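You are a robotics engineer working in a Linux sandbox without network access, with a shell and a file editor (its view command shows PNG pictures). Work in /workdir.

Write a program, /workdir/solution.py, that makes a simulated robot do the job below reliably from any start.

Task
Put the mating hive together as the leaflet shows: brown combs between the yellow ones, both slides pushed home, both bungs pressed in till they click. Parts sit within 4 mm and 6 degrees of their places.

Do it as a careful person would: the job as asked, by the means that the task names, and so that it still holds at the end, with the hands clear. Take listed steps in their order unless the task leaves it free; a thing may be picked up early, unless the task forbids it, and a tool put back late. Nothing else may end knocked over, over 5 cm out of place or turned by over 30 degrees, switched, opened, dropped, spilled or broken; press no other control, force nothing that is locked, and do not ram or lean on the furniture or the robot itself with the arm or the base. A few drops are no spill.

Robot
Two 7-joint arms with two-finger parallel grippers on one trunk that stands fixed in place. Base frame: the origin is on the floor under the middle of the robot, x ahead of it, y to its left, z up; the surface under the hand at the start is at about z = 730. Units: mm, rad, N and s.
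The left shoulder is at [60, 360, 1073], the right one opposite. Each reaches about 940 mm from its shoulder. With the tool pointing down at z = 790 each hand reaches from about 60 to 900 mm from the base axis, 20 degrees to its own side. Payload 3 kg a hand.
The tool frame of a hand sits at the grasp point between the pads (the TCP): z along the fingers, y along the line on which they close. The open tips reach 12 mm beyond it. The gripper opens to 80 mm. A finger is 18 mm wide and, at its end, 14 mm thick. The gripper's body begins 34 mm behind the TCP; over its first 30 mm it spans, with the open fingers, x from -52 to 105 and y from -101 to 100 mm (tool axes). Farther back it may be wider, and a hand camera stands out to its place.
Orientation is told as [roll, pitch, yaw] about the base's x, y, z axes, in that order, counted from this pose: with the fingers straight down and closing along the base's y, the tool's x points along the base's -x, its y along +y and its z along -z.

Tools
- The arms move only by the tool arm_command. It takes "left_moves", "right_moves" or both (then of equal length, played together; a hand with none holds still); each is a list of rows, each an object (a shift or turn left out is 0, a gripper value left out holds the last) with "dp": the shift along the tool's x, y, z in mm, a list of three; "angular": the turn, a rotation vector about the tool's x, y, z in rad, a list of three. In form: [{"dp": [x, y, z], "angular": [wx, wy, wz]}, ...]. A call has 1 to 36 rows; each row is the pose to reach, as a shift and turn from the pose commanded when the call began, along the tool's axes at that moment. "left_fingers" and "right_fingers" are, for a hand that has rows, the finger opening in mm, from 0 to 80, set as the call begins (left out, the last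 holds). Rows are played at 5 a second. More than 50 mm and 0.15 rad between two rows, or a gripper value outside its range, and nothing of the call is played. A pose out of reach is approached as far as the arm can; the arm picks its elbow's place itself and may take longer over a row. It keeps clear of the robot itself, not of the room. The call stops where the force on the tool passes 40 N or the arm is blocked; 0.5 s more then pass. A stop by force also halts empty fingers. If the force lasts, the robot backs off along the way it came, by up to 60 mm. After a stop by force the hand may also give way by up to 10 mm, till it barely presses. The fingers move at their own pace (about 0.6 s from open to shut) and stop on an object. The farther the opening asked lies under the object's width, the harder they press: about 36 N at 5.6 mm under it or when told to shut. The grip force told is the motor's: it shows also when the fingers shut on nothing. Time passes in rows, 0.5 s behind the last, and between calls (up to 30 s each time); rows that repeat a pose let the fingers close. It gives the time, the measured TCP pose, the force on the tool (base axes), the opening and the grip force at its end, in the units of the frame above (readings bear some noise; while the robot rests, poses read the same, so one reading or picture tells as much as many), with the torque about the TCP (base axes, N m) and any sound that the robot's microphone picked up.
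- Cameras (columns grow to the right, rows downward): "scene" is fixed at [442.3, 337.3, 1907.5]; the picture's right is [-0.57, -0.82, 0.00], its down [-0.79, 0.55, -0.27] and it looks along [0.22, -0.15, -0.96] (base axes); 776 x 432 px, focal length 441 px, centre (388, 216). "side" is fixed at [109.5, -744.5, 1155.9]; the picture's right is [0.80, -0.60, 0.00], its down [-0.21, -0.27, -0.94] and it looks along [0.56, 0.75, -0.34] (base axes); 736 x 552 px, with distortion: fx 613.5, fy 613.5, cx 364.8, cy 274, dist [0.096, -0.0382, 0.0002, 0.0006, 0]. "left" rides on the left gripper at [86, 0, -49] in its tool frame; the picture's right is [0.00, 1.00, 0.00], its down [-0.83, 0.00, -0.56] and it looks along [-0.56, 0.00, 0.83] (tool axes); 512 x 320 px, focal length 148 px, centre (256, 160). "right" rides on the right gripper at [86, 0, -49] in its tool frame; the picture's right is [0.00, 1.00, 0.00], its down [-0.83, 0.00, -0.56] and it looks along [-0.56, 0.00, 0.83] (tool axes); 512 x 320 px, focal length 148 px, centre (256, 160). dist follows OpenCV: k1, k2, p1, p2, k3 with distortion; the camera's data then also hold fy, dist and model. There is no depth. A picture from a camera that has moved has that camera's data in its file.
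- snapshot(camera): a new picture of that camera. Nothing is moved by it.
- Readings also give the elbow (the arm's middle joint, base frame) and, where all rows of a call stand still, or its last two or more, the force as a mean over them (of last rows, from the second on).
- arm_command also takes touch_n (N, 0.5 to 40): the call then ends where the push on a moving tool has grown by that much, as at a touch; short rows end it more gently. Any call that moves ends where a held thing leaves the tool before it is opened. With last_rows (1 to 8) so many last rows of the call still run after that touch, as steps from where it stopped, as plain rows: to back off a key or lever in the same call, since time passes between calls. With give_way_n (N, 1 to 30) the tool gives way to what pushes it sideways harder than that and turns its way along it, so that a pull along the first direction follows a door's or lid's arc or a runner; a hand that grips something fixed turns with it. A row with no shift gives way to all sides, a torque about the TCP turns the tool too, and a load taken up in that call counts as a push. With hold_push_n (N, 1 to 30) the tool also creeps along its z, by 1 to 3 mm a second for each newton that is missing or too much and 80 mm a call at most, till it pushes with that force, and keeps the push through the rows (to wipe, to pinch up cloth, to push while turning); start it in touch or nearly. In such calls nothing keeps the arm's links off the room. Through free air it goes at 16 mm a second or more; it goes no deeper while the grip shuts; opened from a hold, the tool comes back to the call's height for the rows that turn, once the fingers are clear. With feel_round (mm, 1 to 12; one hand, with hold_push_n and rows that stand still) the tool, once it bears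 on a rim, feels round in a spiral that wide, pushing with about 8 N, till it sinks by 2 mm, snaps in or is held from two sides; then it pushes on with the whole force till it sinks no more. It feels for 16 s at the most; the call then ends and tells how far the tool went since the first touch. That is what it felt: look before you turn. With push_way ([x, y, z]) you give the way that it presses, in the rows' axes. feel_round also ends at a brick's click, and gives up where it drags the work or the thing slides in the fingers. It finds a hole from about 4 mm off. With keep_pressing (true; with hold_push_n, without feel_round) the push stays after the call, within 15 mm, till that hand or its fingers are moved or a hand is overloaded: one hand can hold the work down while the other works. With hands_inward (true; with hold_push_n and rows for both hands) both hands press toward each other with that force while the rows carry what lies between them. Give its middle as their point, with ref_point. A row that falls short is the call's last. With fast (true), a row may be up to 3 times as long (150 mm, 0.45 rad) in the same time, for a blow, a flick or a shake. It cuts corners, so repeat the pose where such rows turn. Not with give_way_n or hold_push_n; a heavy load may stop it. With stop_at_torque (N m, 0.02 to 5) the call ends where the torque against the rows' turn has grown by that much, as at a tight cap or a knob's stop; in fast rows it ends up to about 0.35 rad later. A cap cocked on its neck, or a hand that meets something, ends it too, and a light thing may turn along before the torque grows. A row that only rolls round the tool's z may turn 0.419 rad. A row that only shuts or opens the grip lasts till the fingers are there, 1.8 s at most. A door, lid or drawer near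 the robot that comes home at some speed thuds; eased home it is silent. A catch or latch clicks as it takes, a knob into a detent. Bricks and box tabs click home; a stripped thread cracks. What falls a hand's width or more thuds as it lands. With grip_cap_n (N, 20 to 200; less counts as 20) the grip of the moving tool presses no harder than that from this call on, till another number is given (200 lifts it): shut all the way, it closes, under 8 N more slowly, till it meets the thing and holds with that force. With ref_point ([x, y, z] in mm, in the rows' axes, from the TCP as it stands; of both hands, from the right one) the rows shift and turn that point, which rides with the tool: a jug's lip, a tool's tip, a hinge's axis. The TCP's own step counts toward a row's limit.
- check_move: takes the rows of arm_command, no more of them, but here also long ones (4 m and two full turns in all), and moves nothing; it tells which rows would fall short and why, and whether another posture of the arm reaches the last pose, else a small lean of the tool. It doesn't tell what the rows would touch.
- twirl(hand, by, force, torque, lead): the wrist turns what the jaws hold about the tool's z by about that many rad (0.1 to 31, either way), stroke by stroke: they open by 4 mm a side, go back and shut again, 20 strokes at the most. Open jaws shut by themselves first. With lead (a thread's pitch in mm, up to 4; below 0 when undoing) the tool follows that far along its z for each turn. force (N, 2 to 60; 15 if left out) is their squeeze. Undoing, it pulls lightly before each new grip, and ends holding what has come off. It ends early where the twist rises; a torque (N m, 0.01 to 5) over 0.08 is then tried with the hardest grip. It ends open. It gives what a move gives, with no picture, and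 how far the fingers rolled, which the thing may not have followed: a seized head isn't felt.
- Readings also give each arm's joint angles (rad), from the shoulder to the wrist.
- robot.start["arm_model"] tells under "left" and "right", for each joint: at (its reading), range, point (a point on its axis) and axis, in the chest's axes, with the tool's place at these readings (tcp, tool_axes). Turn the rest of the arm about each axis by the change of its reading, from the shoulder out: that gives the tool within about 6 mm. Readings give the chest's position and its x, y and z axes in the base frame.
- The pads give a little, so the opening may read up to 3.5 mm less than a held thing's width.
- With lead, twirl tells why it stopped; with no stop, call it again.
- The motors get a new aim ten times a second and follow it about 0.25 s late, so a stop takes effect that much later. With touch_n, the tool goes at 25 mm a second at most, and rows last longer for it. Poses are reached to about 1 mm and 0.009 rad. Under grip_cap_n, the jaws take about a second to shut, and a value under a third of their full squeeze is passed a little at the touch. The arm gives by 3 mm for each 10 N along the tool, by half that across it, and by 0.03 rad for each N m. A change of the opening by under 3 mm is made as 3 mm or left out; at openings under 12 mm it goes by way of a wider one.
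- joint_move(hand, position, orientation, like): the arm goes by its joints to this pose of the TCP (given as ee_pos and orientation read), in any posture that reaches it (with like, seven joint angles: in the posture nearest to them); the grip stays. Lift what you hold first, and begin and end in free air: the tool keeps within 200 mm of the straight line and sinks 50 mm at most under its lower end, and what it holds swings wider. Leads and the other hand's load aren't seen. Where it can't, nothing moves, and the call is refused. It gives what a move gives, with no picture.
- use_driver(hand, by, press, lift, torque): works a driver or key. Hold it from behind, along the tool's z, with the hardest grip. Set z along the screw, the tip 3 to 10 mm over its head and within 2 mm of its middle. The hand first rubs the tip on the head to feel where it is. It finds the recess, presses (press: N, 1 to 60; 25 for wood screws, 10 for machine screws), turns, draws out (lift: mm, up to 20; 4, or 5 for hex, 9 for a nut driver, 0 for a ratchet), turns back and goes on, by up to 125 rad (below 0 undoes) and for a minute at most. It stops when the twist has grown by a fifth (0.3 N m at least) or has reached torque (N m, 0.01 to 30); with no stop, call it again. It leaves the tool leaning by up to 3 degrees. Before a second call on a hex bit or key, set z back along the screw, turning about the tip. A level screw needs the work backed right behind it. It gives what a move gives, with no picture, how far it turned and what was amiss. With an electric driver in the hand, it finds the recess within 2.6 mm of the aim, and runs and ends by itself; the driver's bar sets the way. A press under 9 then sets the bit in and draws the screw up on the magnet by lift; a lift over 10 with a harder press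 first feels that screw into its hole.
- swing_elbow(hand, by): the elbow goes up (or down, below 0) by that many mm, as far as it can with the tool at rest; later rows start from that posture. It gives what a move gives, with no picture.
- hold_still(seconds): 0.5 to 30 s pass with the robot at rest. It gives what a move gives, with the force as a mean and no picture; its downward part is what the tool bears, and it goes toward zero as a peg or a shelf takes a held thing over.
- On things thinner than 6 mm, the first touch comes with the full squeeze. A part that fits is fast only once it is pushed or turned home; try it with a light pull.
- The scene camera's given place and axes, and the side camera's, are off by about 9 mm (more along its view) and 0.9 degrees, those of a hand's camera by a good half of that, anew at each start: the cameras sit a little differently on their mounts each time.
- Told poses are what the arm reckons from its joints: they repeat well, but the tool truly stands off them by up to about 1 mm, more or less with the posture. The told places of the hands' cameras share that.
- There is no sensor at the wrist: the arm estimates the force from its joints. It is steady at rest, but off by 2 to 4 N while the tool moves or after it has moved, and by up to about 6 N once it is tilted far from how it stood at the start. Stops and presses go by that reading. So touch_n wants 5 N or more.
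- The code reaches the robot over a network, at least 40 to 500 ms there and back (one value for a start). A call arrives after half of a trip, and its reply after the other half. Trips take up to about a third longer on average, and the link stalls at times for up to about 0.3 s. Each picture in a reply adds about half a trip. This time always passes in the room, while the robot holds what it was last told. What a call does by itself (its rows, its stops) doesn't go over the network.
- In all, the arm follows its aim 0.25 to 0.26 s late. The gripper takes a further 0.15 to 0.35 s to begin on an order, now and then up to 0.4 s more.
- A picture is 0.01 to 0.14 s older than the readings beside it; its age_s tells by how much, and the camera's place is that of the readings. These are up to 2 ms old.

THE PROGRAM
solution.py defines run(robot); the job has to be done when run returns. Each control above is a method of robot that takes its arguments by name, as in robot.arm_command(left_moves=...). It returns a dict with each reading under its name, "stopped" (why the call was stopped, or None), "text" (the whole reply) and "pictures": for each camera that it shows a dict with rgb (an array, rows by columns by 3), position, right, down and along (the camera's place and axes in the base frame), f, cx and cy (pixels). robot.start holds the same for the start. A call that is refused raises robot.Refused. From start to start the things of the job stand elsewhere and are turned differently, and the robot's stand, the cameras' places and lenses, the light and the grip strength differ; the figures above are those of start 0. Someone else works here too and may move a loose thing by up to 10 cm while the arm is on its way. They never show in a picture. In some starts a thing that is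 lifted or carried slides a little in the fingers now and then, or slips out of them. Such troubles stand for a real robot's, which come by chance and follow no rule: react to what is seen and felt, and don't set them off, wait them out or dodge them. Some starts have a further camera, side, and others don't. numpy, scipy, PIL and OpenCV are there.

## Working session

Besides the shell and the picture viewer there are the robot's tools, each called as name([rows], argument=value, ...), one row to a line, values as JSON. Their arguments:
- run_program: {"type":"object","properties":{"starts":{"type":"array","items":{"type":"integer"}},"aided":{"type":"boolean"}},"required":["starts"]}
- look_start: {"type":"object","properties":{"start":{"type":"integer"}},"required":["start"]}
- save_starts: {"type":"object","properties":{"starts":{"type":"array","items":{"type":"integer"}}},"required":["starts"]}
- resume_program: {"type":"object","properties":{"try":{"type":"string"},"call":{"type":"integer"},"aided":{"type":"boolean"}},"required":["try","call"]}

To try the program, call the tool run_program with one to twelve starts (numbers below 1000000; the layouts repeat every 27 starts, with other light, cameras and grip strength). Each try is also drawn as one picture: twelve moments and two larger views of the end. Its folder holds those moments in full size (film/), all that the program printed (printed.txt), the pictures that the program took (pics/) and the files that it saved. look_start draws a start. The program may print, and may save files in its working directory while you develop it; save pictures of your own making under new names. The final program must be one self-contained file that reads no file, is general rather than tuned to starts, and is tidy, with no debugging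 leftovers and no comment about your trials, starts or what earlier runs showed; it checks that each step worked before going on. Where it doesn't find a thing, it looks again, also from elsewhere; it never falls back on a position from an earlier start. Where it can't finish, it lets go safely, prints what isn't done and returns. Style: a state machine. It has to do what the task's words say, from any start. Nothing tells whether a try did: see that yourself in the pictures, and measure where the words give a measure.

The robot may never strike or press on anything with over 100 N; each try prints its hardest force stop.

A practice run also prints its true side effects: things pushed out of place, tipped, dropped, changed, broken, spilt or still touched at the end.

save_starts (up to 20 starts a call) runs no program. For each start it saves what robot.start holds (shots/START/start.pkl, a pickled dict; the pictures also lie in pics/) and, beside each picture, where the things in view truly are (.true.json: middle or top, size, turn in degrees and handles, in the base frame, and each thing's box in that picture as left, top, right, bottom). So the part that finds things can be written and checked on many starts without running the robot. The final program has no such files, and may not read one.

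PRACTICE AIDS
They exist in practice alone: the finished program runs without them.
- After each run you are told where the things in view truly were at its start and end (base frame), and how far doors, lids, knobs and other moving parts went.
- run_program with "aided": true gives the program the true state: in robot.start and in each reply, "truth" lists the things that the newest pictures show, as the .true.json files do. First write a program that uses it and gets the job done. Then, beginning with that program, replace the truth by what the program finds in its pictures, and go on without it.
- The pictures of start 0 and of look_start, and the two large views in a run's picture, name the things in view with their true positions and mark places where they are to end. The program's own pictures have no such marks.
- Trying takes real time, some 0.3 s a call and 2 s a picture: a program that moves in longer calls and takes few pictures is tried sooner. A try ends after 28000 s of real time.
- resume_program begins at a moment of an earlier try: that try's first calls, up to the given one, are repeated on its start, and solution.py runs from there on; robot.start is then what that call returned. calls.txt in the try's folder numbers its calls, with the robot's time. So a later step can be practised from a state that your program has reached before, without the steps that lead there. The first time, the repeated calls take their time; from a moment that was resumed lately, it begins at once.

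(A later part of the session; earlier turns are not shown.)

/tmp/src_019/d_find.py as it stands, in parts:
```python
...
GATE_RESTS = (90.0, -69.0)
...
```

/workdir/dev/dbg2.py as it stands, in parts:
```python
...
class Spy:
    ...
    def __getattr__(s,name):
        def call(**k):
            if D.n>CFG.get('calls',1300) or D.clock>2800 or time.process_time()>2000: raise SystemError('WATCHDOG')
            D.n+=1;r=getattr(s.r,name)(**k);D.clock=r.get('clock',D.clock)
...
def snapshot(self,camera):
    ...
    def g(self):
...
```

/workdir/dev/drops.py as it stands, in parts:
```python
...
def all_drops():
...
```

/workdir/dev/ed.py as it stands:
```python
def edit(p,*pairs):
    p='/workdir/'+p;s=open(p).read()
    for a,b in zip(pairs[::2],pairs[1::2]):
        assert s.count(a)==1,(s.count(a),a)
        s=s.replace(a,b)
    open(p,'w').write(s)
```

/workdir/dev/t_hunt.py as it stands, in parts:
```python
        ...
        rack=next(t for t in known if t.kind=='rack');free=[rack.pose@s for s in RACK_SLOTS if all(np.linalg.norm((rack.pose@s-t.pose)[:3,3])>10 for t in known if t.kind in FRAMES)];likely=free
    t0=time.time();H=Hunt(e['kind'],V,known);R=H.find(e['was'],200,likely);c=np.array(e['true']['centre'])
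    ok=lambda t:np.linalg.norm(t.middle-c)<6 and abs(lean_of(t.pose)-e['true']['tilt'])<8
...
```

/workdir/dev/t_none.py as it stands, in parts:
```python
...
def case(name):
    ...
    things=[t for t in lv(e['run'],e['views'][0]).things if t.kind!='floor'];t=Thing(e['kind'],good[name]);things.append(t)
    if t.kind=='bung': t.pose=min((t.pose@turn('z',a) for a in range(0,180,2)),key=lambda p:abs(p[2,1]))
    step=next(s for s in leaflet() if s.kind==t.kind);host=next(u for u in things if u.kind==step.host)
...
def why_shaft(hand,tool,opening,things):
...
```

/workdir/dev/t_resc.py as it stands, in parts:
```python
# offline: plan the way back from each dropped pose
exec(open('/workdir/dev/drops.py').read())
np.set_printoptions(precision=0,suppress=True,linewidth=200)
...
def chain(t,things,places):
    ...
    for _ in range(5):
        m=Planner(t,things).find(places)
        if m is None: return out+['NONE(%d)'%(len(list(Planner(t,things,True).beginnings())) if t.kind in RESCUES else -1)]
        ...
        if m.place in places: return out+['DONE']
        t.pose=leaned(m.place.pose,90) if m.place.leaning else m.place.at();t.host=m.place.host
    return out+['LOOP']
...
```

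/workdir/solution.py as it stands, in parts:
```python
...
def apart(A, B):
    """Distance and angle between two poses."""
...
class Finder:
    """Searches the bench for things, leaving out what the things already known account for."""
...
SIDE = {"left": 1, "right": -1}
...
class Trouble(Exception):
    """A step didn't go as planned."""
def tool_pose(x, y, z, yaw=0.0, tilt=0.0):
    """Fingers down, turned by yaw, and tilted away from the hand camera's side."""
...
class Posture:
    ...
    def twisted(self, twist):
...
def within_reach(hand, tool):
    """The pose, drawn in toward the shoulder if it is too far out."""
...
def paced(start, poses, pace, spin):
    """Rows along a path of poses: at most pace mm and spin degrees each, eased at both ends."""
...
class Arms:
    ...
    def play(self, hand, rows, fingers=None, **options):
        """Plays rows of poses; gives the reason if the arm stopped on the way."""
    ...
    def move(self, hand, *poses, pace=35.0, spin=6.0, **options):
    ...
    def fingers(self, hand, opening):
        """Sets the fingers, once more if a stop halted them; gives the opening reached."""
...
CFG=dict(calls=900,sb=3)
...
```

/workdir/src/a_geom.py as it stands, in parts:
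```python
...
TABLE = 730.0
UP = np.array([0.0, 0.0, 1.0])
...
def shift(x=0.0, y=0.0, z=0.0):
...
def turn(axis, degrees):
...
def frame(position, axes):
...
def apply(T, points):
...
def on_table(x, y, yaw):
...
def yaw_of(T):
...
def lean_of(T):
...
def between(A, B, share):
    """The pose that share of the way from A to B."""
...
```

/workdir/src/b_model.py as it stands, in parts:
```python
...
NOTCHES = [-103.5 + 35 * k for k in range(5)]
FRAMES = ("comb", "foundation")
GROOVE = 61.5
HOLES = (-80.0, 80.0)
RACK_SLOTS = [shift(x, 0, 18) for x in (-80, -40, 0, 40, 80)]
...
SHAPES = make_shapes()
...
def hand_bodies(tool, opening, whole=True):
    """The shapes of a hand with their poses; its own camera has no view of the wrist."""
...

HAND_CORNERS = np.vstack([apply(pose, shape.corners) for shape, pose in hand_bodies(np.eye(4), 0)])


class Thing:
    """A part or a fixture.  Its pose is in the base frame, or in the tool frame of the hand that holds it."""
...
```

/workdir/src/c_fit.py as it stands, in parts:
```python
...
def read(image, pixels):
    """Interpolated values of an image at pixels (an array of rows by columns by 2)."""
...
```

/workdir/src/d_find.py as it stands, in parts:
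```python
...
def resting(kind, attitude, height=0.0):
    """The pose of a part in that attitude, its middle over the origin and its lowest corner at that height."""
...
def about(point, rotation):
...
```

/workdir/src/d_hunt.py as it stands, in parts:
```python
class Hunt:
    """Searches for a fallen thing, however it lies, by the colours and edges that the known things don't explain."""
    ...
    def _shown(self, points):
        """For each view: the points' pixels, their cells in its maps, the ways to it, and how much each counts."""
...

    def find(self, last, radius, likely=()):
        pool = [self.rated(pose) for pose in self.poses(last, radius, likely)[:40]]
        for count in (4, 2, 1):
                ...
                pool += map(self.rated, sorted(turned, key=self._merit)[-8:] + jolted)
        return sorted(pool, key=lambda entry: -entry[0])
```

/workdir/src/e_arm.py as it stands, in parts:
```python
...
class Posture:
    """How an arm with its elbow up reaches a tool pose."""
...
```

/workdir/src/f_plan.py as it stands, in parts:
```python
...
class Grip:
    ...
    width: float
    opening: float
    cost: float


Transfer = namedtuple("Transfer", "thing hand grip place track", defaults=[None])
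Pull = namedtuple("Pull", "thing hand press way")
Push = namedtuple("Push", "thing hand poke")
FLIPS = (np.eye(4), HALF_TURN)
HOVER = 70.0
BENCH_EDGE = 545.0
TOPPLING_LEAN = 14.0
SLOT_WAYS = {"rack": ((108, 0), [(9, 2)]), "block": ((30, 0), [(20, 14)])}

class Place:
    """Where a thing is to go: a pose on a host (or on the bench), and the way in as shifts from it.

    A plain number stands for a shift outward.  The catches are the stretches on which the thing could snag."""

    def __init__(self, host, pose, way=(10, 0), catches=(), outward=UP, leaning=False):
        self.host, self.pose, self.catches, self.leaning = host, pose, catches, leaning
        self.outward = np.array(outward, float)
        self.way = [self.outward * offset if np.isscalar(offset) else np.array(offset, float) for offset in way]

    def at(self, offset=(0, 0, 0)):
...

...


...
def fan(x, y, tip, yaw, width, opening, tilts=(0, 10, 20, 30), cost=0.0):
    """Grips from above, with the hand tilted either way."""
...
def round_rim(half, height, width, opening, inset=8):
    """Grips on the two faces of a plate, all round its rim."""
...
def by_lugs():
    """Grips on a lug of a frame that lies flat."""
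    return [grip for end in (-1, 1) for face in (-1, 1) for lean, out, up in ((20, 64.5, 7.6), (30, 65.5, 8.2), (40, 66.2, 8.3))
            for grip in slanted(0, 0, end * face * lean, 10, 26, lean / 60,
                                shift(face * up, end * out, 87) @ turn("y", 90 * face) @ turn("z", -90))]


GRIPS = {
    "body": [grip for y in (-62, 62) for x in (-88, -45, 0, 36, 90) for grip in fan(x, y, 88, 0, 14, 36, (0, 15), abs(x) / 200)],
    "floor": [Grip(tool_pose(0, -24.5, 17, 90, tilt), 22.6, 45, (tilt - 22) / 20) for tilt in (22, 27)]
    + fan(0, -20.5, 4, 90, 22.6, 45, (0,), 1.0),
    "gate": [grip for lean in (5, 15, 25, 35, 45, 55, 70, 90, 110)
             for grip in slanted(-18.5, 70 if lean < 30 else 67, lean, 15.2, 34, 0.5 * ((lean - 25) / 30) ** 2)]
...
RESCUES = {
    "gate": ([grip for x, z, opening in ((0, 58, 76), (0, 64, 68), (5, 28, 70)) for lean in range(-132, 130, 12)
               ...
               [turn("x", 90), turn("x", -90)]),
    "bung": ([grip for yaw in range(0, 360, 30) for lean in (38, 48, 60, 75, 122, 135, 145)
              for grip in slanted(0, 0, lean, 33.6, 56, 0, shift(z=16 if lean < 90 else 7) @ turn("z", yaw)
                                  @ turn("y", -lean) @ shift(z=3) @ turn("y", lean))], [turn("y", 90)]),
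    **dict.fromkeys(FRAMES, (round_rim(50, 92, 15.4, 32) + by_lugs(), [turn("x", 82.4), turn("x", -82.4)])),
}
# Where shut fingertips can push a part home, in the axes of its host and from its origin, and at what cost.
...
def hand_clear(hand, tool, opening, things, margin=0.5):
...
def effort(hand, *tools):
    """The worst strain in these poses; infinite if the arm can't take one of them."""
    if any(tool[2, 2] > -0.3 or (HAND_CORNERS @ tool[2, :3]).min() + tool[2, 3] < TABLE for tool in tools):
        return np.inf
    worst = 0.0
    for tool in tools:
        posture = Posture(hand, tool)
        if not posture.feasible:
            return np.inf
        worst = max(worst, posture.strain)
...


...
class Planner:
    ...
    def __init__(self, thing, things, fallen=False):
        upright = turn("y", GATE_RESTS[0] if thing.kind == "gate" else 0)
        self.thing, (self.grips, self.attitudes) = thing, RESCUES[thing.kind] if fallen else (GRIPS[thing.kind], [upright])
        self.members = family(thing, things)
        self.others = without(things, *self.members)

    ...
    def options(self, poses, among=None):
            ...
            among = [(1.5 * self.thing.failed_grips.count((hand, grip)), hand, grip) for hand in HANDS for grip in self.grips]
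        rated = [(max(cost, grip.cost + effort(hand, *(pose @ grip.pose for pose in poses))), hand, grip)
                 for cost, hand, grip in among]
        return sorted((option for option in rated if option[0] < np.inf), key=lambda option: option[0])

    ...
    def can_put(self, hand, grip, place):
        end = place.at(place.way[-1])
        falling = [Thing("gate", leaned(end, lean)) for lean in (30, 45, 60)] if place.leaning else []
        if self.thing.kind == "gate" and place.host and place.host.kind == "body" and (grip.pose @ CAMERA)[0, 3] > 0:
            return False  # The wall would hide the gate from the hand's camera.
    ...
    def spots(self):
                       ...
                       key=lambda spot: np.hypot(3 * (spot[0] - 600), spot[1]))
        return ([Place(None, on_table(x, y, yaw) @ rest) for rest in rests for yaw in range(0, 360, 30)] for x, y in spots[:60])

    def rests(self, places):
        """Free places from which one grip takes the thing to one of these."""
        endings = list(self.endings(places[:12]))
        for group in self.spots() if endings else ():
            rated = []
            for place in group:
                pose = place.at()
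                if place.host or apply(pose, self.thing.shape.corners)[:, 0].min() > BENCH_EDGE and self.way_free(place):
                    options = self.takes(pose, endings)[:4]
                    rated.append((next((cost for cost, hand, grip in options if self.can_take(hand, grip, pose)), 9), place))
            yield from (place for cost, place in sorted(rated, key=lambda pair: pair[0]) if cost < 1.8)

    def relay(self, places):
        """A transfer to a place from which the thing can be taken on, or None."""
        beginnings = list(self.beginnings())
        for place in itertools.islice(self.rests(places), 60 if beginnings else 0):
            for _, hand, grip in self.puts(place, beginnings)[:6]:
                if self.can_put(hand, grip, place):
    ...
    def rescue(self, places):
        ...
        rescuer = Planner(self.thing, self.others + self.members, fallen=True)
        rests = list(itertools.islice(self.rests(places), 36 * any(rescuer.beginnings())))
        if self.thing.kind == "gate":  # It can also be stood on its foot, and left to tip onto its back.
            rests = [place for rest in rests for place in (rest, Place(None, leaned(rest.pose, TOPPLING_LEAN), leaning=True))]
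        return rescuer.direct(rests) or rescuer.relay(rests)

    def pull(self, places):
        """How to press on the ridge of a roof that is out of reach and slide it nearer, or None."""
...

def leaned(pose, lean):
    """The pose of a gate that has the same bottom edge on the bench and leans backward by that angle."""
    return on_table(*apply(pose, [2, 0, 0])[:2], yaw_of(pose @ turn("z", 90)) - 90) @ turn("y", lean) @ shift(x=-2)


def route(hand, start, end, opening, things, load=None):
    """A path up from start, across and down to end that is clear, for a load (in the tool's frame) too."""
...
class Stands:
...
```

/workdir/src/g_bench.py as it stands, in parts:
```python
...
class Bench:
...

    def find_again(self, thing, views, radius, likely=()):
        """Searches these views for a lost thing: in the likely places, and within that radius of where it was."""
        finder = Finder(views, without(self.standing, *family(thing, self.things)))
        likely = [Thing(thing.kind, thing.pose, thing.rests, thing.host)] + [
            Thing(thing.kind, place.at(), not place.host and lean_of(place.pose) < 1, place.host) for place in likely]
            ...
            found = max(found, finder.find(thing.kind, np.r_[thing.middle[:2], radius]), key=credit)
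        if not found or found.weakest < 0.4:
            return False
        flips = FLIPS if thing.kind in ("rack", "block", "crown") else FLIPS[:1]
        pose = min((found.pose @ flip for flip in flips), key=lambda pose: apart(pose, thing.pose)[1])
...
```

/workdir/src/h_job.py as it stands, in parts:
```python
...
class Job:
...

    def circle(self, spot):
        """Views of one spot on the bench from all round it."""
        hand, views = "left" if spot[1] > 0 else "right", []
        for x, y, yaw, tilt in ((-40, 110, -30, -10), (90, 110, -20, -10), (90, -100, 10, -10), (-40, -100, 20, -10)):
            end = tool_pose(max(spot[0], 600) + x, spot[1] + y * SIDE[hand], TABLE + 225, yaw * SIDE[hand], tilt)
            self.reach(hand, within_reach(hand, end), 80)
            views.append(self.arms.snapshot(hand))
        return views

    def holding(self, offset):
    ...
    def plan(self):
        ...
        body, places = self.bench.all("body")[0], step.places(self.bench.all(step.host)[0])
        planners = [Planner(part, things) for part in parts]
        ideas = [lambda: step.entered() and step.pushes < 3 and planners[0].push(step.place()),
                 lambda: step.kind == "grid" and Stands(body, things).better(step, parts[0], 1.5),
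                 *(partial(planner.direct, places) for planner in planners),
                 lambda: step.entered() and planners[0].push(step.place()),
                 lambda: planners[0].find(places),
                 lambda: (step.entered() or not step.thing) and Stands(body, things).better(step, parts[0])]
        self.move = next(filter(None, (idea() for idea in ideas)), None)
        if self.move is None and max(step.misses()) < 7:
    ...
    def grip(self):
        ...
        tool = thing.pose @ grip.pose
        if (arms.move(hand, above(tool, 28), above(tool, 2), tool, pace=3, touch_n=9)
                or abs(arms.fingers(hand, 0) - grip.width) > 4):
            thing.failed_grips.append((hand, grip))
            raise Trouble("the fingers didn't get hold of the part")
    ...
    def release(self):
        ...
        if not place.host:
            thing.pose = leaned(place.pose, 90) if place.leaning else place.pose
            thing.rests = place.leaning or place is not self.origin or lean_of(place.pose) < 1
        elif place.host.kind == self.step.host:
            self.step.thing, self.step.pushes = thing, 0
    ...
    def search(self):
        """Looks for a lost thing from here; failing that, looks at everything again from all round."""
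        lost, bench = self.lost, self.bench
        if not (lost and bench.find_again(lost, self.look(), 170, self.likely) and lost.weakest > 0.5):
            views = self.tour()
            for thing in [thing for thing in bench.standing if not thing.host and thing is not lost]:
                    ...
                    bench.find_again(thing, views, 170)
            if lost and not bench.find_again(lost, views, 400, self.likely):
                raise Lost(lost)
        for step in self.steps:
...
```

```bash
cd /workdir && cp -r src src_bak_1 && cat > /tmp/e.py <<'EOF'
import sys;sys.path.insert(0,'/workdir/dev')
from ed import edit
edit('src/f_plan.py',
'''    opening: float
    cost: float

''','''    opening: float
    cost: float

    @cached_property
    def corners(self):
        """The corners of the open hand, in the thing's frame."""
        return np.vstack([apply(pose, shape.corners) for shape, pose in hand_bodies(self.pose, self.opening)])

''',
'''    if any(tool[2, 2] > -0.3 or (HAND_CORNERS @ tool[2, :3]).min() + tool[2, 3] < TABLE for tool in tools):
        return np.inf
    worst = 0.0
    for tool in tools:
        posture = Posture(hand, tool)
        if not posture.feasible:
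''','''    worst = 0.0
    for tool in tools:
        posture = tool[2, 2] < -0.3 and Posture(hand, tool)
        if not (posture and posture.feasible):
''',
'''        rated = [(max(cost, grip.cost + effort(hand, *(pose @ grip.pose for pose in poses))), hand, grip)
                 for cost, hand, grip in among]
''','''        lowest = min(poses, key=lambda pose: pose[2, 3])[2]
        rated = [(max(cost, grip.cost + effort(hand, *(pose @ grip.pose for pose in poses))), hand, grip)
                 for cost, hand, grip in among if (grip.corners @ lowest[:3]).min() + lowest[3] > TABLE]
''',
'''    def rests(self, places):
        """Free places from which one grip takes the thing to one of these."""
        endings = list(self.endings(places[:12]))
        for group in self.spots() if endings else ():
            rated = []
            for place in group:
                pose = place.at()
                if place.host or apply(pose, self.thing.shape.corners)[:, 0].min() > BENCH_EDGE and self.way_free(place):
                    options = self.takes(pose, endings)[:4]
                    rated.append((next((cost for cost, hand, grip in options if self.can_take(hand, grip, pose)), 9), place))
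            yield from (place for cost, place in sorted(rated, key=lambda pair: pair[0]) if cost < 1.8)

    def relay(self, places):
        """A transfer to a place from which the thing can be taken on, or None."""
        beginnings = list(self.beginnings())
        for place in itertools.islice(self.rests(places), 60 if beginnings else 0):
''','''    def rests(self, places, beginnings=None):
        """Free places, in reach of one of these beginnings, from which one grip takes the thing to one of these places."""
        endings = list(self.endings(places[:12]))
        for group in self.spots() if endings else ():
            rated = []
            for place in group:
                if (beginnings is None or self.puts(place, beginnings)) and (place.host or self.way_free(place)):
                    options = (cost for cost, *option in self.takes(place.at(), endings)[:4] if self.can_take(*option, place.at()))
                    rated.append((next(options, np.inf), place))
            yield from (place for cost, place in sorted(rated, key=lambda pair: pair[0]) if cost < 1.8)

    def relay(self, places):
        """A transfer to a place from which the thing can be taken on, or None."""
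        beginnings = list(self.beginnings())
        for place in itertools.islice(self.rests(places, beginnings), 60 if beginnings else 0):
''',
'''        return ([Place(None, on_table(x, y, yaw) @ rest) for rest in rests for yaw in range(0, 360, 30)] for x, y in spots[:60])
''','''        rests = [turn("z", yaw) @ rest for rest in rests for yaw in range(0, 360, 30)]
        return ([Place(None, on_table(x, y, 0) @ rest) for rest in rests
                 if x + apply(rest, self.thing.shape.corners)[:, 0].min() > BENCH_EDGE] for x, y in spots[:60])
''',
'''    **dict.fromkeys(FRAMES, (round_rim(50, 92, 15.4, 32) + by_lugs(), [turn("x", 82.4), turn("x", -82.4)])),
''','''    **dict.fromkeys(FRAMES, (round_rim(50, 92, 15.4, 32) + by_lugs() + fan(0, 0, 87.5, 90, 16, 26, cost=1.0),
                             [turn("x", 82.4), turn("x", -82.4)])),
''',
'''    def pull(self, places):''','''    def make_room(self, places):
        """A transfer that takes a loose neighbour out of the way, or None."""
        things, middle = self.others + self.members, self.thing.middle
        for other in sorted(self.others, key=lambda other: np.linalg.norm(other.middle - middle))[:5]:
            loose_part = other.kind in GRIPS and other.kind != "body" and not (other.host and other.host.kind in GRIPS)
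            if loose_part and Planner(self.thing, without(things, other)).find(places):
                mover = Planner(other, things)
                return mover.direct([place for group in mover.spots() for place in group[::2]
                                     if np.linalg.norm(place.at()[:3, 3] - middle) > 130 + other.shape.radius][:120])
        return None

    def pull(self, places):''')
edit('src/b_model.py','''HAND_CORNERS = np.vstack([apply(pose, shape.corners) for shape, pose in hand_bodies(np.eye(4), 0)])


''','')
EOF
python /tmp/e.py && sed -i 's/m=Planner(t,things).find(places)$/m=Planner(t,things).find(places) or Planner(t,things).make_room(places)/; s/^        out.append(\x27%s w/        if m.thing is not t: out.append("room "+m.thing.kind);m.thing.pose=m.place.at();m.thing.host=m.place.host;continue\n&/' dev/t_resc.py && dev/tr
```

```text
4.6   bung  [ 788. -129.  874.] 0 0s r w34 t16>15 l0 | DONE
4.7   bung  [665. -73. 741.] 0 0s r w34 t18>15 l0 | DONE
8.7   bung  [ 590. -490.  747.] 93 9s NONE(4)
4.3   comb  [651. 374. 801.] 8 0s l w16 t20>20 l0 | DONE
4.4   comb  [622. 190. 747.] 82 9s NONE(3)
4.5   comb  [652. 453. 801.] 0 2s l w16 t0>0 l0 | l w16 t20>20 l0 | DONE
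8.3   comb  [790.  22. 799.] 83 0s NONE(0)
8.4   comb  [599. 157. 845.] 41 0s r w16 t25>20 l0 | DONE
8.5   comb  [765. 304. 747.] 89 10s NONE(1)
4.2   feede [ 641. -250.  779.] 0 0s r w8 t16>16 l0 | DONE
8.2   feede [ 655. -294.  805.] 0 0s r w8 t8>8 l0 | DONE
4.0   gate  [819. 112. 753.] 68 0s NONE(0)
8.0   gate  [700. -53. 736.] 72 1s NONE(0)
4.1   grid  [ 735. -212.  784.] 90 2s room feeder | r w4 t60>30 l0 | r w4 t10>10 l0 | DONE
8.1   grid  [795. -85. 868.] 46 0s l w4 t15>60 l0 | r w4 t10>10 l0 | DONE
20.7  bung  [581. -22. 751.] 93 7s NONE(4)
24.4  bung  [ 535. -161.  741.] 0 0s l w34 t2>0 l0 | DONE
24.5  bung  [613.  47. 758.] 0 0s l w34 t2>0 l0 | DONE
16.3  comb  [784.  24. 857.] 35 2s l w15 t10>45 l0 | l w16 t10>10 l0 | DONE
16.5  comb  [766. 297. 746.] 90 11s NONE(3)
19.3  comb  [683. 170. 776.] 0 0s l w16 t10>10 l0 | DONE
19.4  comb  [652. 200. 783.] 19 2s l w16 t31>20 l0 | l w16 t10>10 l0 | DONE
19.5  comb  [610. 360. 846.] 100 4s l w10 t37>60 l82 | r w15 t37>45 l0 | l w16 t10>10 l0 | DONE
20.2  comb  [784.  57. 803.] 82 5s l w15 t8>8 l82 | r w15 t22>60 l0 | l w16 t10>10 l0 | DONE
20.3  comb  [694. 189. 785.] 81 0s l w16 t54>28 l0 | DONE
20.4  comb  [868. 228. 743.] 97 0s NONE(0)
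24.2  comb  [592. 202. 800.] 1 2s l w16 t1>0 l0 | l w16 t20>20 l0 | DONE
24.3  comb  [594. 286. 845.] 40 0s l w16 t24>20 l0 | DONE
19.2  feede [793. -69. 799.] 89 0s NONE(0)
16.6  found [816. 238. 755.] 97 0s NONE(0)
19.6  found [803.  16. 860.] 36 1s l w15 t11>45 l0 | r w16 t10>10 l0 | DONE
20.5  found [605. 269. 784.] 3 0s l w16 t28>28 l0 | DONE
16.0  gate  [702. -42. 746.] 91 5s NONE(0)
19.0  gate  [804.  54. 761.] 90 0s NONE(0)
20.0  gate  [ 618. -199.  743.] 90 0s l w15 t35>55 l0 | DONE
24.0  gate  [ 656. -145.  737.] 64 1s l w60 t27>50 l14 | l w15 t45>45 l0 | DONE
16.1  grid  [783. -85. 868.] 41 0s r w4 t5>45 l0 | r w4 t0>0 l0 | DONE
20.1  grid  [788. -78. 868.] 46 0s l w4 t17>60 l0 | r w4 t10>10 l0 | DONE
24.1  grid  [821. -15. 751.] 90 0s NONE(0)
```

```bash
cd /workdir && cat > /tmp/t1.py <<'EOF'
__name__='x'
exec(open('/workdir/dev/t_none.py').read())
for name in ('20.7','4.4','16.5'):
    e,t,things,places=case(name);P=Planner(t,things);R=Planner(t,things,True)
    B=list(R.beginnings());rests=list(itertools.islice(P.rests(places),36));E=list(R.endings(rests[:12]))
    print('==',name,len(B),len(E),[ (g.pose[:3,3].round(),(g.pose[:3,2]*10).round()) for c,h,g in B])
    C=Counter()
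    for group in R.spots():
        for pl in group:
            p=R.puts(pl,B)
            if not p: C['noput']+=1;continue
            if not R.way_free(pl): C['notfree']+=1;continue
            tk=R.takes(pl.at(),E)
            if not tk: C['notake']+=1;continue
            w=[why_shaft(h,pl.at()@g.pose,g.opening,R.others+R.copies(pl.at())) for c,h,g in tk[:4]]
            if None not in w: C['take '+w[0]]+=1;continue
            c=tk[w.index(None)][0]
            if c>1.8: C['cost']+=1;continue
            C['put %s'%why_shaft(p[0][1],pl.at()@p[0][2].pose,p[0][2].opening,R.others+R.copies(pl.at()))]+=1
    print(C)
e,t,things,places=case('16.0');P=Planner(t,things)
print([(h,g.pose[:3,3],g.width,180-lean_of(g.pose)) for c,h,g in P.beginnings()],[(h,180-lean_of(g.pose)) for c,h,g in P.endings(places)],len(list(P.rests(places))))
EOF
OMP_NUM_THREADS=1 python /tmp/t1.py
```

```text
== 20.7 4 48 [(array([ 3., -0., 17.]), array([-10.,   0.,  -3.])), (array([ 3., -0., 17.]), array([-10.,   0.,  -3.])), (array([ 3., -0., 17.]), array([-10.,   0.,  -3.])), (array([ 3., -0., 17.]), array([-10.,   0.,  -3.]))]
Counter({'noput': 720})
== 4.4 3 98 [(array([-8., 64., 87.]), array([ 9.,  3., -0.])), (array([-8., 64., 87.]), array([ 9.,  3., -0.])), (array([-8., 66., 87.]), array([ 9.,  5., -0.]))]
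Counter({'noput': 1236})
== 16.5 3 96 [(array([ -8., -64.,  87.]), array([ 9., -3., -0.])), (array([ -8., -66.,  87.]), array([ 9., -5., -0.])), (array([ -8., -64.,  87.]), array([ 9., -3., -0.]))]
Counter({'noput': 1236})
[('right', array([-19.,   0.,  66.]), 17, np.float64(89.99999999999999)), ('left', array([-19.,   0.,  66.]), 17, np.float64(89.99999999999999))] [('left', np.float64(25.0)), ('left', np.float64(14.999999999999972)), ('left', np.float64(35.0)), ('left', np.float64(5.0)), ('left', np.float64(45.0)), ('left', np.float64(54.999999999999986)), ('left', np.float64(54.999999999999986)), ('left', np.float64(70.0))] 44
```

```bash
cd /workdir && cat > /tmp/e.py <<'EOF'
import sys;sys.path.insert(0,'/workdir/dev')
from ed import edit
edit('src/f_plan.py','end * face * lean','end * lean',
'''        upright = turn("y", GATE_RESTS[0] if thing.kind == "gate" else 0)
        self.thing, (self.grips, self.attitudes) = thing, RESCUES[thing.kind] if fallen else (GRIPS[thing.kind], [upright])
''','''        grips, attitudes = RESCUES[thing.kind] if fallen else ([], [])
        self.thing, self.grips = thing, GRIPS[thing.kind] + grips
        self.attitudes = attitudes + [turn("y", GATE_RESTS[0] if thing.kind == "gate" else 0)]
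''')
edit('src/d_hunt.py',
'''    def find(self, last, radius, likely=()):
        pool =''','''    def _busyness(self, pose):
        """How many edges show where a queen grid at that pose has its plain top band."""
        band = apply(pose, list(itertools.product([0], range(-44, 45, 4), (90, 94, 98))))
        sums = [(abs(lines[cells]) @ weight, weight.sum()) for lines, (_, cells, _, weight) in zip(self.lines, self._shown(band))]
        return np.divide(*np.sum(sums + [(3, 10)], 0))

    def find(self, last, radius, likely=()):
        """The thing as it lies within that radius of its last known pose, or None."""
        pool =''',
'''        return sorted(pool, key=lambda entry: -entry[0])''',
'''        thing = max(pool, key=lambda entry: entry[0])[1]
        if self.kind == "grid":  # Its outline is all but square.
            turned = [thing.pose @ about(self.shape.middle, turn("x", angle)) for angle in (0, 90, 180, 270)]
            thing = self.rated(min(turned, key=self._busyness))[1]
        elif self.kind == "bung":  # It is round, so its x axis can be taken to point downward.
            thing.pose = min((thing.pose @ turn("z", angle) for angle in range(0, 360, 2)), key=lambda pose: pose[2, 0])
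        return thing if thing.match + thing.weakest > 1.1 else None''')
edit('dev/t_resc.py','for a in range(0,180,2)),key=lambda p:abs(p[2,1]))','for a in range(0,360,2)),key=lambda p:p[2,0])')
edit('dev/t_none.py','for a in range(0,180,2)),key=lambda p:abs(p[2,1]))','for a in range(0,360,2)),key=lambda p:p[2,0])')
s=open('dev/t_hunt.py').read()
s=s[:s.index("    t0=time.time();H=Hunt")]+'''    t0=time.time();H=Hunt(e['kind'],V,known);t=H.find(e['was'],200,likely);c=np.array(e['true']['centre'])
    if not t: print(e['name'].ljust(5),e['kind'][:5].ljust(5),'NONE');continue
    ok=np.linalg.norm(t.middle-c)<6 and abs(lean_of(t.pose)-e['true']['tilt'])<8
    print(e['name'].ljust(5),e['kind'][:5].ljust(5),'OK ' if ok else 'BAD','%.0fs m%.2f w%.2f p%.2f n%d'%(time.time()-t0,t.match,t.weakest,t.paint,t.seen),t.middle-c,'%d/%d'%(lean_of(t.pose),e['true']['tilt']),['%.2f'%H._busyness(t.pose@about(t.shape.middle,turn('x',a))) for a in(0,90,180,270)] if t.kind=='grid' else '',flush=True)
'''
open('dev/t_hunt.py','w').write(s)
EOF
python /tmp/e.py && dev/tr 8.7,20.7,4.4,8.5,16.5,16.0,8.0,20.4,16.6,19.4 && dev/th grid,bung
```

```text
8.7   bung  [ 590. -490.  747.] 93 16s NONE(4)
4.4   comb  [622. 190. 747.] 82 3s r w10 t33>50 l82 | l w16 t62>20 l0 | DONE
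8.5   comb  [765. 304. 747.] 89 0s NONE(0)
8.0   gate  [700. -53. 736.] 72 0s NONE(0)
20.7  bung  [581. -22. 751.] 93 13s NONE(4)
16.5  comb  [766. 297. 746.] 90 3s NONE(0)
19.4  comb  [652. 200. 783.] 19 2s l w16 t31>20 l0 | l w16 t10>10 l0 | DONE
20.4  comb  [868. 228. 743.] 97 0s NONE(0)
16.6  found [816. 238. 755.] 97 0s NONE(0)
16.0  gate  [702. -42. 746.] 91 31s NONE(2)
4.6   bung  OK  16s m0.68 w0.57 p1.33 n100 [-0. -1.  0.] 0/0 
4.7   bung  OK  15s m0.70 w0.62 p1.10 n69 [-0. -0. -0.] 1/0 
8.6   bung  NONE
8.7   bung  BAD 13s m0.63 w0.52 p1.03 n83 [165.  80.  -5.] 175/93 
4.1   grid  OK  16s m0.70 w0.59 p1.98 n343 [-0. -0. -0.] 90/90 ['0.54', '0.70', '0.56', '0.59']
8.1   grid  OK  16s m0.67 w0.60 p2.53 n429 [-1. -0. -1.] 45/46 ['0.31', '0.46', '0.49', '0.47']
20.7  bung  BAD 14s m0.71 w0.63 p0.79 n84 [-5. -0. -5.] 17/93 
20.8  bung  NONE
24.4  bung  OK  15s m0.66 w0.59 p0.97 n94 [ 0. -1. -0.] 2/0 
24.5  bung  OK  15s m0.70 w0.61 p1.12 n91 [-1. -0. -1.] 1/0 
16.1  grid  NONE
20.1  grid  OK  18s m0.68 w0.60 p2.12 n444 [-1. -0. -0.] 45/46 ['0.22', '0.37', '0.41', '0.42']
24.1  grid  BAD 17s m0.69 w0.58 p0.50 n118 [ 3. -2. -6.] 88/90 ['0.29', '0.43', '0.43', '0.48']
```

```bash
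cd /workdir && OMP_NUM_THREADS=1 python /tmp/t1.py; python - <<'EOF'
exec(open('/workdir/dev/drops.py').read())
for e in all_drops():
    if e['kind']=='bung' or e['true']['centre'][2]<700: print(e['name'],e['kind'],e['k'],e['true']['centre'],e['true']['tilt'],apply(e['was'],SHAPES[e['kind']].middle).round(),e['views'])
EOF
```

```text
== 20.7 4 168 [(array([-3.,  0., 17.]), array([10.,  0., -3.])), (array([-3.,  0., 17.]), array([10.,  0., -3.])), (array([-3.,  0., 17.]), array([10.,  0., -3.])), (array([-3.,  0., 17.]), array([10.,  0., -3.]))]
Counter({'noput': 750, 'notake': 473, 'notfree': 217})
== 4.4 8 162 [(array([-8., 64., 87.]), array([ 9., -3., -0.])), (array([-8., 64., 87.]), array([ 9., -3., -0.])), (array([-8., 66., 87.]), array([ 9., -5., -0.])), (array([-8., 66., 87.]), array([ 9., -5., -0.])), (array([-8., 66., 87.]), array([ 8., -6., -0.])), (array([-8., 66., 87.]), array([ 8., -6., -0.])), (array([-8., 66., 87.]), array([ 8., -6., -0.])), (array([-8., 66., 87.]), array([ 9., -5., -0.]))]
Counter({'noput': 1455, 'notfree': 216, 'put None': 119, 'put palm-body': 22, 'take palm-body': 10, 'take wrist-body': 9, 'put wrist-rack': 7, 'put wrist-foundation': 4, 'put arm': 3, 'put wrist-body': 3, 'take palm-foundation': 3, 'put palm-foundation': 2, 'take wrist-rack': 1})
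== 16.5 0 160 []
Counter({'noput': 1854})
[('right', array([-19.,   0.,  66.]), 17, np.float64(89.99999999999999)), ('left', array([-19.,   0.,  66.]), 17, np.float64(89.99999999999999))] [('left', np.float64(25.0)), ('left', np.float64(14.999999999999972)), ('left', np.float64(35.0)), ('left', np.float64(5.0)), ('left', np.float64(45.0)), ('left', np.float64(54.999999999999986)), ('left', np.float64(54.999999999999986)), ('left', np.float64(70.0))] 44
16.2 feeder 8 [477.0, -71.0, 23.0] 89 [ 655. -257.  916.] [100, 101, 103, 105, 107, 109]
16.4 comb 9 [-22.0, -166.0, 100.0] 82 [704. 153. 913.] [147, 148, 150, 152, 154, 156]
16.7 foundation 11 [328.0, 151.0, 155.0] 71 [762. 110. 913.] [213, 214, 216, 218, 220, 222]
20.7 bung 7 [581.0, -22.0, 751.0] 93 [629.  -4. 843.] [287, 288, 291, 293, 295, 297]
20.8 bung 14 [666.0, 138.0, 746.0] 44 [693. 169. 823.] [329, 330, 333, 335, 337, 339]
24.4 bung 6 [535.0, -161.0, 741.0] 0 [617. -92. 863.] [253, 254, 257, 259, 261, 263]
24.5 bung 13 [613.0, 47.0, 758.0] 0 [639.  95. 842.] [295, 296, 298, 300, 302, 304]
4.6 bung 16 [788.0, -129.0, 874.0] 0 [806. -96. 889.] [253, 254, 256, 258, 260, 262]
4.7 bung 17 [665.0, -73.0, 741.0] 0 [707. -38. 889.] [286, 287, 291, 294, 296, 298]
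8.6 bung 13 [756.0, -409.0, 741.0] 180 [ 721. -316.  909.] [284, 285, 287, 289, 291, 293]
8.7 bung 6 [590.0, -490.0, 747.0] 93 [ 636. -453.  893.] [307, 308, 310, 312, 314, 316]
```

```bash
cd /workdir && cat > /tmp/t2.py <<'EOF'
__name__='x'
exec(open('/workdir/dev/t_none.py').read())
np.set_printoptions(precision=2)
pose=on_table(620,100,0)@resting('bung',turn('y',90));print(pose)
for g in RESCUES['bung'][0]:
    T=pose@g.pose
    if abs(T[2,1])<.01 and T[2,2]<-.3: print(int(180-lean_of(g.pose)),int(180-lean_of(T)),T[:3,3],'cam up' if T[2,0]>0 else 'down',apply(pose,g.corners)[:,2].min().round(1))
EOF
OMP_NUM_THREADS=1 python /tmp/t2.py
```

```text
[[  0.    0.    1.  608.8]
 [  0.    1.    0.  100. ]
 [ -1.    0.    0.  746.8]
 [  0.    0.    0.    1. ]]
38 51 [627.16 100.   748.65] cam up 733.8
38 51 [627.16 100.   748.65] down 697.5
48 41 [626.81 100.   749.03] cam up 733.8
48 41 [626.81 100.   749.03] down 714.6
59 30 [626.3 100.  749.4] cam up 734.3
59 30 [626.3 100.  749.4] down 734.3
75 14 [625.58 100.   749.7 ] cam up 735.6
75 14 [625.58 100.   749.7 ] down 735.6
122 32 [614.21 100.   749.34] down 732.7
122 32 [614.21 100.   749.34] cam up 734.1
135 45 [613.68 100.   748.92] down 709.3
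135 45 [613.68 100.   748.92] cam up 733.7
145 55 [613.34 100.   748.52] down 692.6
145 55 [613.34 100.   748.52] cam up 731.7
```

```bash
cd /workdir && cat > /tmp/e.py <<'EOF'
import sys;sys.path.insert(0,'/workdir/dev')
from ed import edit
edit('src/f_plan.py',
'TOPPLING_LEAN = 14.0\n','TIPS = {"gate": -76, "bung": 17}  # How far out of an attitude of rest a part can be let go, to tip into it.\n',
'''    A plain number stands for a shift outward.  The catches are the stretches on which the thing could snag."""

    def __init__(self, host, pose, way=(10, 0), catches=(), outward=UP, leaning=False):
        self.host, self.pose, self.catches, self.leaning = host, pose, catches, leaning
''','''    A plain number stands for a shift outward.  The catches are the stretches on which the thing could snag.
    A thing that is let go leaning tips into the settled pose."""

    def __init__(self, host, pose, way=(10, 0), catches=(), outward=UP, settled=None):
        self.host, self.pose, self.catches = host, pose, catches
        self.settled = pose if settled is None else settled
''',
'''        falling = [Thing("gate", leaned(end, lean)) for lean in (30, 45, 60)] if place.leaning else []
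''','''        shares = () if place.settled is place.pose else (0.2, 0.4, 0.6)
        falling = [Thing(self.thing.kind, between(place.pose, place.settled, share)) for share in shares]
''',
'''        self.thing, self.grips = thing, GRIPS[thing.kind] + grips
''','''        self.thing, self.grips, self.tip = thing, GRIPS[thing.kind] + grips, TIPS.get(thing.kind, 0) * fallen
''',
'''    def rests(self, places, beginnings=None):''','''    def arrivals(self, place):
        """A place of rest, and if there is one, the place from which the thing tips into it."""
        if not self.tip or place.pose[2, 0] > 0.5:
            return [place]
        tip, corners = turn("y", self.tip), self.thing.shape.corners
        pivot = corners[apply(place.pose @ tip, corners)[:, 2].argmin()]
        return [place, Place(None, place.pose @ about(pivot, tip), settled=place.pose)]

    def rests(self, places, beginnings=None):''',
'''                if (beginnings is None or self.puts(place, beginnings)) and (place.host or self.way_free(place)):
''','''                in_reach = beginnings is None or any(self.puts(arrival, beginnings) for arrival in self.arrivals(place))
                if in_reach and (place.host or self.way_free(place)):
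''',
'''        for place in itertools.islice(self.rests(places, beginnings), 60 if beginnings else 0):
''','''        rests = itertools.islice(self.rests(places, beginnings), 60 if beginnings else 0)
        for place in itertools.chain.from_iterable(map(self.arrivals, rests)):
''',
'''        rests = list(itertools.islice(self.rests(places), 36 * any(rescuer.beginnings())))
        if self.thing.kind == "gate":  # It can also be stood on its foot, and left to tip onto its back.
            rests = [place for rest in rests for place in (rest, Place(None, leaned(rest.pose, TOPPLING_LEAN), leaning=True))]
''','''        rests = itertools.islice(self.rests(places), 36 * any(rescuer.beginnings()))
        rests = [place for rest in rests for place in rescuer.arrivals(rest)]
''',
'''def leaned(pose, lean):
    """The pose of a gate that has the same bottom edge on the bench and leans backward by that angle."""
    return on_table(*apply(pose, [2, 0, 0])[:2], yaw_of(pose @ turn("z", 90)) - 90) @ turn("y", lean) @ shift(x=-2)


''','',
'endings = list(self.endings(places[:12]))','endings = list(self.endings(places[:24]))',
'for lean in (38, 48, 60, 75, 122, 135, 145)','for lean in (42, 48, 62, 75, 90, 105, 120, 133)')
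edit('src/h_job.py','''            thing.pose = leaned(place.pose, 90) if place.leaning else place.pose
            thing.rests = place.leaning or place is not self.origin or lean_of(place.pose) < 1
''','''            thing.pose, thing.rests = place.settled, place is not self.origin or lean_of(place.pose) < 1
''')
edit('dev/t_resc.py','t.pose=leaned(m.place.pose,90) if m.place.leaning else m.place.at()','t.pose=m.place.at() if m.place.host else m.place.settled')
EOF
python /tmp/e.py; grep -n "lean" dev/t_plan.py | head; dev/tr 8.7,20.7,16.0,24.0
cat > /tmp/t2.py <<'EOF'
__name__='x'
exec(open('/workdir/dev/t_none.py').read())
e,t,things,places=case('16.0');P=Planner(t,things);B=list(P.beginnings())
print(Counter((len(P.puts(pl,B)),)+tuple(why_shaft(h,pl.at()@g.pose,g.opening,P.others+P.copies(pl.at())) for c,h,g in P.puts(pl,B)) for pl in P.rests(places)))
EOF
OMP_NUM_THREADS=1 python /tmp/t2.py
```

```text
7:        elif t.kind=='grid' or (t.kind=='gate' and lean_of(t.pose)<6):t.host=K['block']
9:        elif lean_of(t.pose)>60:t.pose[2,3]+=TABLE-apply(t.pose,t.shape.corners)[:,2].min()
34:        elif tr.place.leaning:out.append('flip%s'%tr.hand[0]);t.pose=leaned(tr.place.pose,90);t.host=None
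8.7   bung  [ 590. -490.  747.] 93 8s r w34 t11>15 l90 | l w34 t48>25 l17 | l w34 t0>1 l1 | DONE
20.7  bung  [581. -22. 751.] 93 6s r w34 t12>15 l90 | l w34 t42>31 l17 | l w34 t0>0 l0 | DONE
16.0  gate  [702. -42. 746.] 91 35s NONE(2)
24.0  gate  [ 656. -145.  737.] 64 1s l w60 t27>50 l14 | l w15 t45>45 l0 | DONE
Counter({(1, 'wrist-table'): 16, (2, 'wrist-table', 'wrist-table'): 10, (1, 'palm-body'): 10, (0,): 7, (2, 'palm-body', 'palm-body'): 1})
```

```bash
cd /workdir && cat > /tmp/e.py <<'EOF'
import sys;sys.path.insert(0,'/workdir/dev')
from ed import edit
edit('dev/t_plan.py',"elif tr.place.leaning:out.append('flip%s'%tr.hand[0]);t.pose=leaned(tr.place.pose,90)","elif tr.place.settled is not tr.place.pose:out.append('flip%s'%tr.hand[0]);t.pose=tr.place.settled")
edit('src/g_bench.py',
'''    def find_again(self, thing, views, radius, likely=()):
        """Searches these views for a lost thing: in the likely places, and within that radius of where it was."""
        finder = Finder(views, without(self.standing, *family(thing, self.things)))
''','''    def find_again(self, thing, views, radius, likely=(), fallen=False, least=0.4):
        """Searches these views for a lost thing: in the likely places, and within that radius of where it was."""
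        finder = Finder(views, without(self.standing, *family(thing, self.things)))
''',
'''        if not found or found.weakest < 0.4:
            return False
''','''        if fallen:
            seeds = [one.pose for one in likely[1:] + [found] if one]
            lying = Hunt(thing.kind, views, finder.known).find(thing.pose, radius, seeds)
            if lying and not (found and found.match + found.weakest > lying.match + lying.weakest - 0.1):
                found = lying
        if not found or found.weakest < least:
            return False
''')
edit('src/h_job.py',
'''    def circle(self, spot):
        """Views of one spot on the bench from all round it."""
        hand, views = "left" if spot[1] > 0 else "right", []
        for x, y, yaw, tilt in ((-40, 110, -30, -10), (90, 110, -20, -10), (90, -100, 10, -10), (-40, -100, 20, -10)):
            end = tool_pose(max(spot[0], 600) + x, spot[1] + y * SIDE[hand], TABLE + 225, yaw * SIDE[hand], tilt)
            self.reach(hand, within_reach(hand, end), 80)
            views.append(self.arms.snapshot(hand))
        return views
''','''    def circle(self, spot, height):
        """Views of one spot from all round it, from that height over it or as low as there is room."""
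        hand, views = "left" if spot[1] > 0 else "right", []
        for twist_angle in (70, -10, -90, -170):
            turned = Posture(hand, tool_pose(max(spot[0], 560), *spot[1:])).twisted(twist_angle)
            ends = (within_reach(hand, turned @ shift(z / 3, 0, -z)) for z in range(int(height), 400, 15))
            self.reach(hand, next(end for end in ends if hand_clear(hand, end, 80, self.bench.standing, 20)), 80)
            views.append(self.arms.snapshot(hand))
        return views

    def hunt(self, thing):
        """Looks from all round for a part that may have fallen over, and again from close by if it is tiny."""
        views = self.circle(np.r_[thing.middle[:2], TABLE], 200 + thing.shape.radius)
        found = self.bench.find_again(thing, views, 200, self.likely, fallen=True)
        if found and thing.kind == "bung":
            return self.bench.find_again(thing, self.circle(thing.middle, 60), 40, self.likely, fallen=True)
        return found
''',
'''        """Looks for a lost thing from here; failing that, looks at everything again from all round."""
        lost, bench = self.lost, self.bench
        if not (lost and bench.find_again(lost, self.look(), 170, self.likely) and lost.weakest > 0.5):
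''','''        """Looks for a lost thing from here, then from all round it; failing that, looks at everything again."""
        lost, bench, dropped = self.lost, self.bench, bool(self.likely)
        may_lie = lost and lost.kind in LOOKS and lost.kind in GRIPS and lost.kind != "body" and not bench.held
        if not (lost and not dropped and bench.find_again(lost, self.look(), 170, least=0.5) or may_lie and self.hunt(lost)):
''',
'''            if lost and not bench.find_again(lost, views, 400, self.likely):
''','''            if lost and not bench.find_again(lost, views, 450, self.likely, fallen=may_lie):
''',
'''        planners = [Planner(part, things) for part in parts]
''','''        planners = [Planner(part, things) for part in sorted(parts, key=lambda part: (bool(part.host), part.rests))]
''',
'''                 *(partial(planner.direct, places) for planner in planners),
''','''                 *(partial(planner.direct if planner.thing.host else planner.find, places) for planner in planners),
''',
'''                 lambda: planners[0].find(places),
                 lambda: (step.entered() or not step.thing) and Stands(body, things).better(step, parts[0])]
''','''                 lambda: planners[0].thing.host and planners[0].find(places),
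                 lambda: (step.entered() or not step.thing) and Stands(body, things).better(step, planners[0].thing),
                 lambda: planners[0].make_room(places)]
''',
'''        if (arms.move(hand, above(tool, 28), above(tool, 2), tool, pace=3, touch_n=9)
                or abs(arms.fingers(hand, 0) - grip.width) > 4):
''','''        arms.move(hand, above(tool, 28), above(tool, 2), tool, pace=3, touch_n=9)
        if max(apart(arms.tool(hand), tool)) > 2.5 or abs(arms.fingers(hand, 0) - grip.width) > 4:
''')
edit('src/h_job.py','lost and lost.kind in LOOKS and lost.kind in GRIPS and lost.kind != "body" and','lost and lost.kind in PARTS and')
edit('src/f_plan.py','''            loose_part = other.kind in GRIPS and other.kind != "body" and not (other.host and other.host.kind in GRIPS)
            if loose_part and Planner''','''            built_in = other.host and other.host.kind in ("body", "crown")
            if other.kind in PARTS and not built_in and Planner''')
edit('src/b_model.py','''FRAMES = ("comb", "foundation")
''','''FRAMES = ("comb", "foundation")
PARTS = ("floor", "gate", "grid", "feeder", *FRAMES, "crown", "bung", "roof")
''')
edit('src/d_hunt.py','''        return thing if thing.match''','''        thing.rests = lean_of(thing.pose) < 5 and abs(thing.pose[2, 3] - TABLE) < 2.5
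        return thing if thing.match''')
EOF
python /tmp/e.py
cat > dev/p5.py <<'EOF'

# ---- experiment: deliberate drops with full recovery
import random
_carry=Job.carry
DROPPED=Counter()
def carry(self):
    thing,hand,grip,place,_=self.move;arms=self.arms
    if not place.host or place.host.kind not in('body','crown') or DROPPED[self.step.name] or not any(self.step.name.startswith(n) for n in CFG['drop']): return _carry(self)
    DROPPED[self.step.name]+=1
    self.withdraw()
    path=route(hand,arms.tool(hand),self.holding(place.way[0]),grip.width,self.bench.standing,thing)
    rows=paced(arms.aims[hand],path,25,5);k=min(random.randint(*CFG.get('rows',(5,13))),len(rows)-2)
    arms.play(hand,rows[:k-1]);arms.play(hand,rows[k-1:k+1],fingers=min(grip.width+25,80))
    print('DROP',thing.kind,k,len(rows),apply(arms.tool(hand)@thing.pose,thing.shape.middle).round())
    raise Trouble('dropped on purpose')
Job.carry=carry
_plan=Job.plan;_finish=Job.finish
def finish(self):
    if self.next_step() and not self.bench.held and self.step.kind not in('floor','crown','roof'):
        print('GIVEN UP',self.step.name);self.step.done=True;self.reviews=[];self.step.seated=lambda *a:True
        lost=[t for t in self.bench.all(self.step.kind) if not t.host and not t.rests]
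        if lost:self.bench.things.remove(lost[0])
        return State.CHOOSE
    return _finish(self)
Job.finish=finish
_choose=Job.choose
def choose(self):
    if CFG.get('skip'):self.reviews=[]
    for s in self.steps:
        if s.kind in CFG.get('skip',()): s.done=True;s.seated=lambda *a:True
    return _choose(self)
Job.choose=choose
TIME_LIMIT=5000;PATIENCE=5
EOF
sed -i 's/D.clock>2800/D.clock>CFG.get("clock",2800)/' dev/dbg2.py
./mk2 "dict(calls=2200,sb=9,clock=5000,drop=['entrance','feeder','brown comb 2','brown comb 3','yellow frame by the e','bung'],skip=('roof',))"; cat dev/p5.py >> solution.py; python -m py_compile solution.py; cat dev/sm dev/lg
```

```text
#!/usr/bin/env python
import sys,glob,re
for d in sorted(glob.glob('/workdir/runs/%s*'%sys.argv[1]),key=lambda d:int(d.split('start')[1])):
    L=open(d+'/log.txt').read().splitlines();st='';out=[];last=None;end=''
    for l in L:
        m=re.match(r'([A-Z_]+) \[(.*)\] (#\d+) (\d+s)',l)
        if m:
            end=m[1]+m[3]+' '+m[4]
            if m[1]!='RECOVER':st=m[1]+m[3]
        elif re.match(r'[a-z][a-z 0-9]*: ',l):
            t=re.sub(r'the (left|right) arm stopped: (stopped in row \d+ \(\w+ hand\): )?','',l);t=re.sub('the force on the tool changed.*','TOUCH',t);t=re.sub(';.*','',t)
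            key=(st.split('#')[0],t)
            if key==last: out[-1]+='+'
            else: out.append(st+' '+t)
            last=key
        elif l.startswith(('SKIP','Not done','   found','   NOTE')) or 'Error' in l: out.append(l.strip()[:110]);last=None
    print('==',d.split('/')[-1],end);[print('  ',o[:150]) for o in out[:int(sys.argv[2]) if len(sys.argv)>2 else 25]]
#!/bin/bash
# dev/lg RUN FROM [N]: log without the plain moves
awk -v n=$2 '/^[A-Z]+ \[/{split($0,a,"#");split(a[2],b," ");if(b[1]>=n)p=1} p' /workdir/runs/$1*/log.txt | grep -v "r  \[.*op[0-9.]* $\|_fingers': 80" | sed "s/'//g;s/left_//;s/right_//" | cut -c1-200 | head -${3:-100}
```

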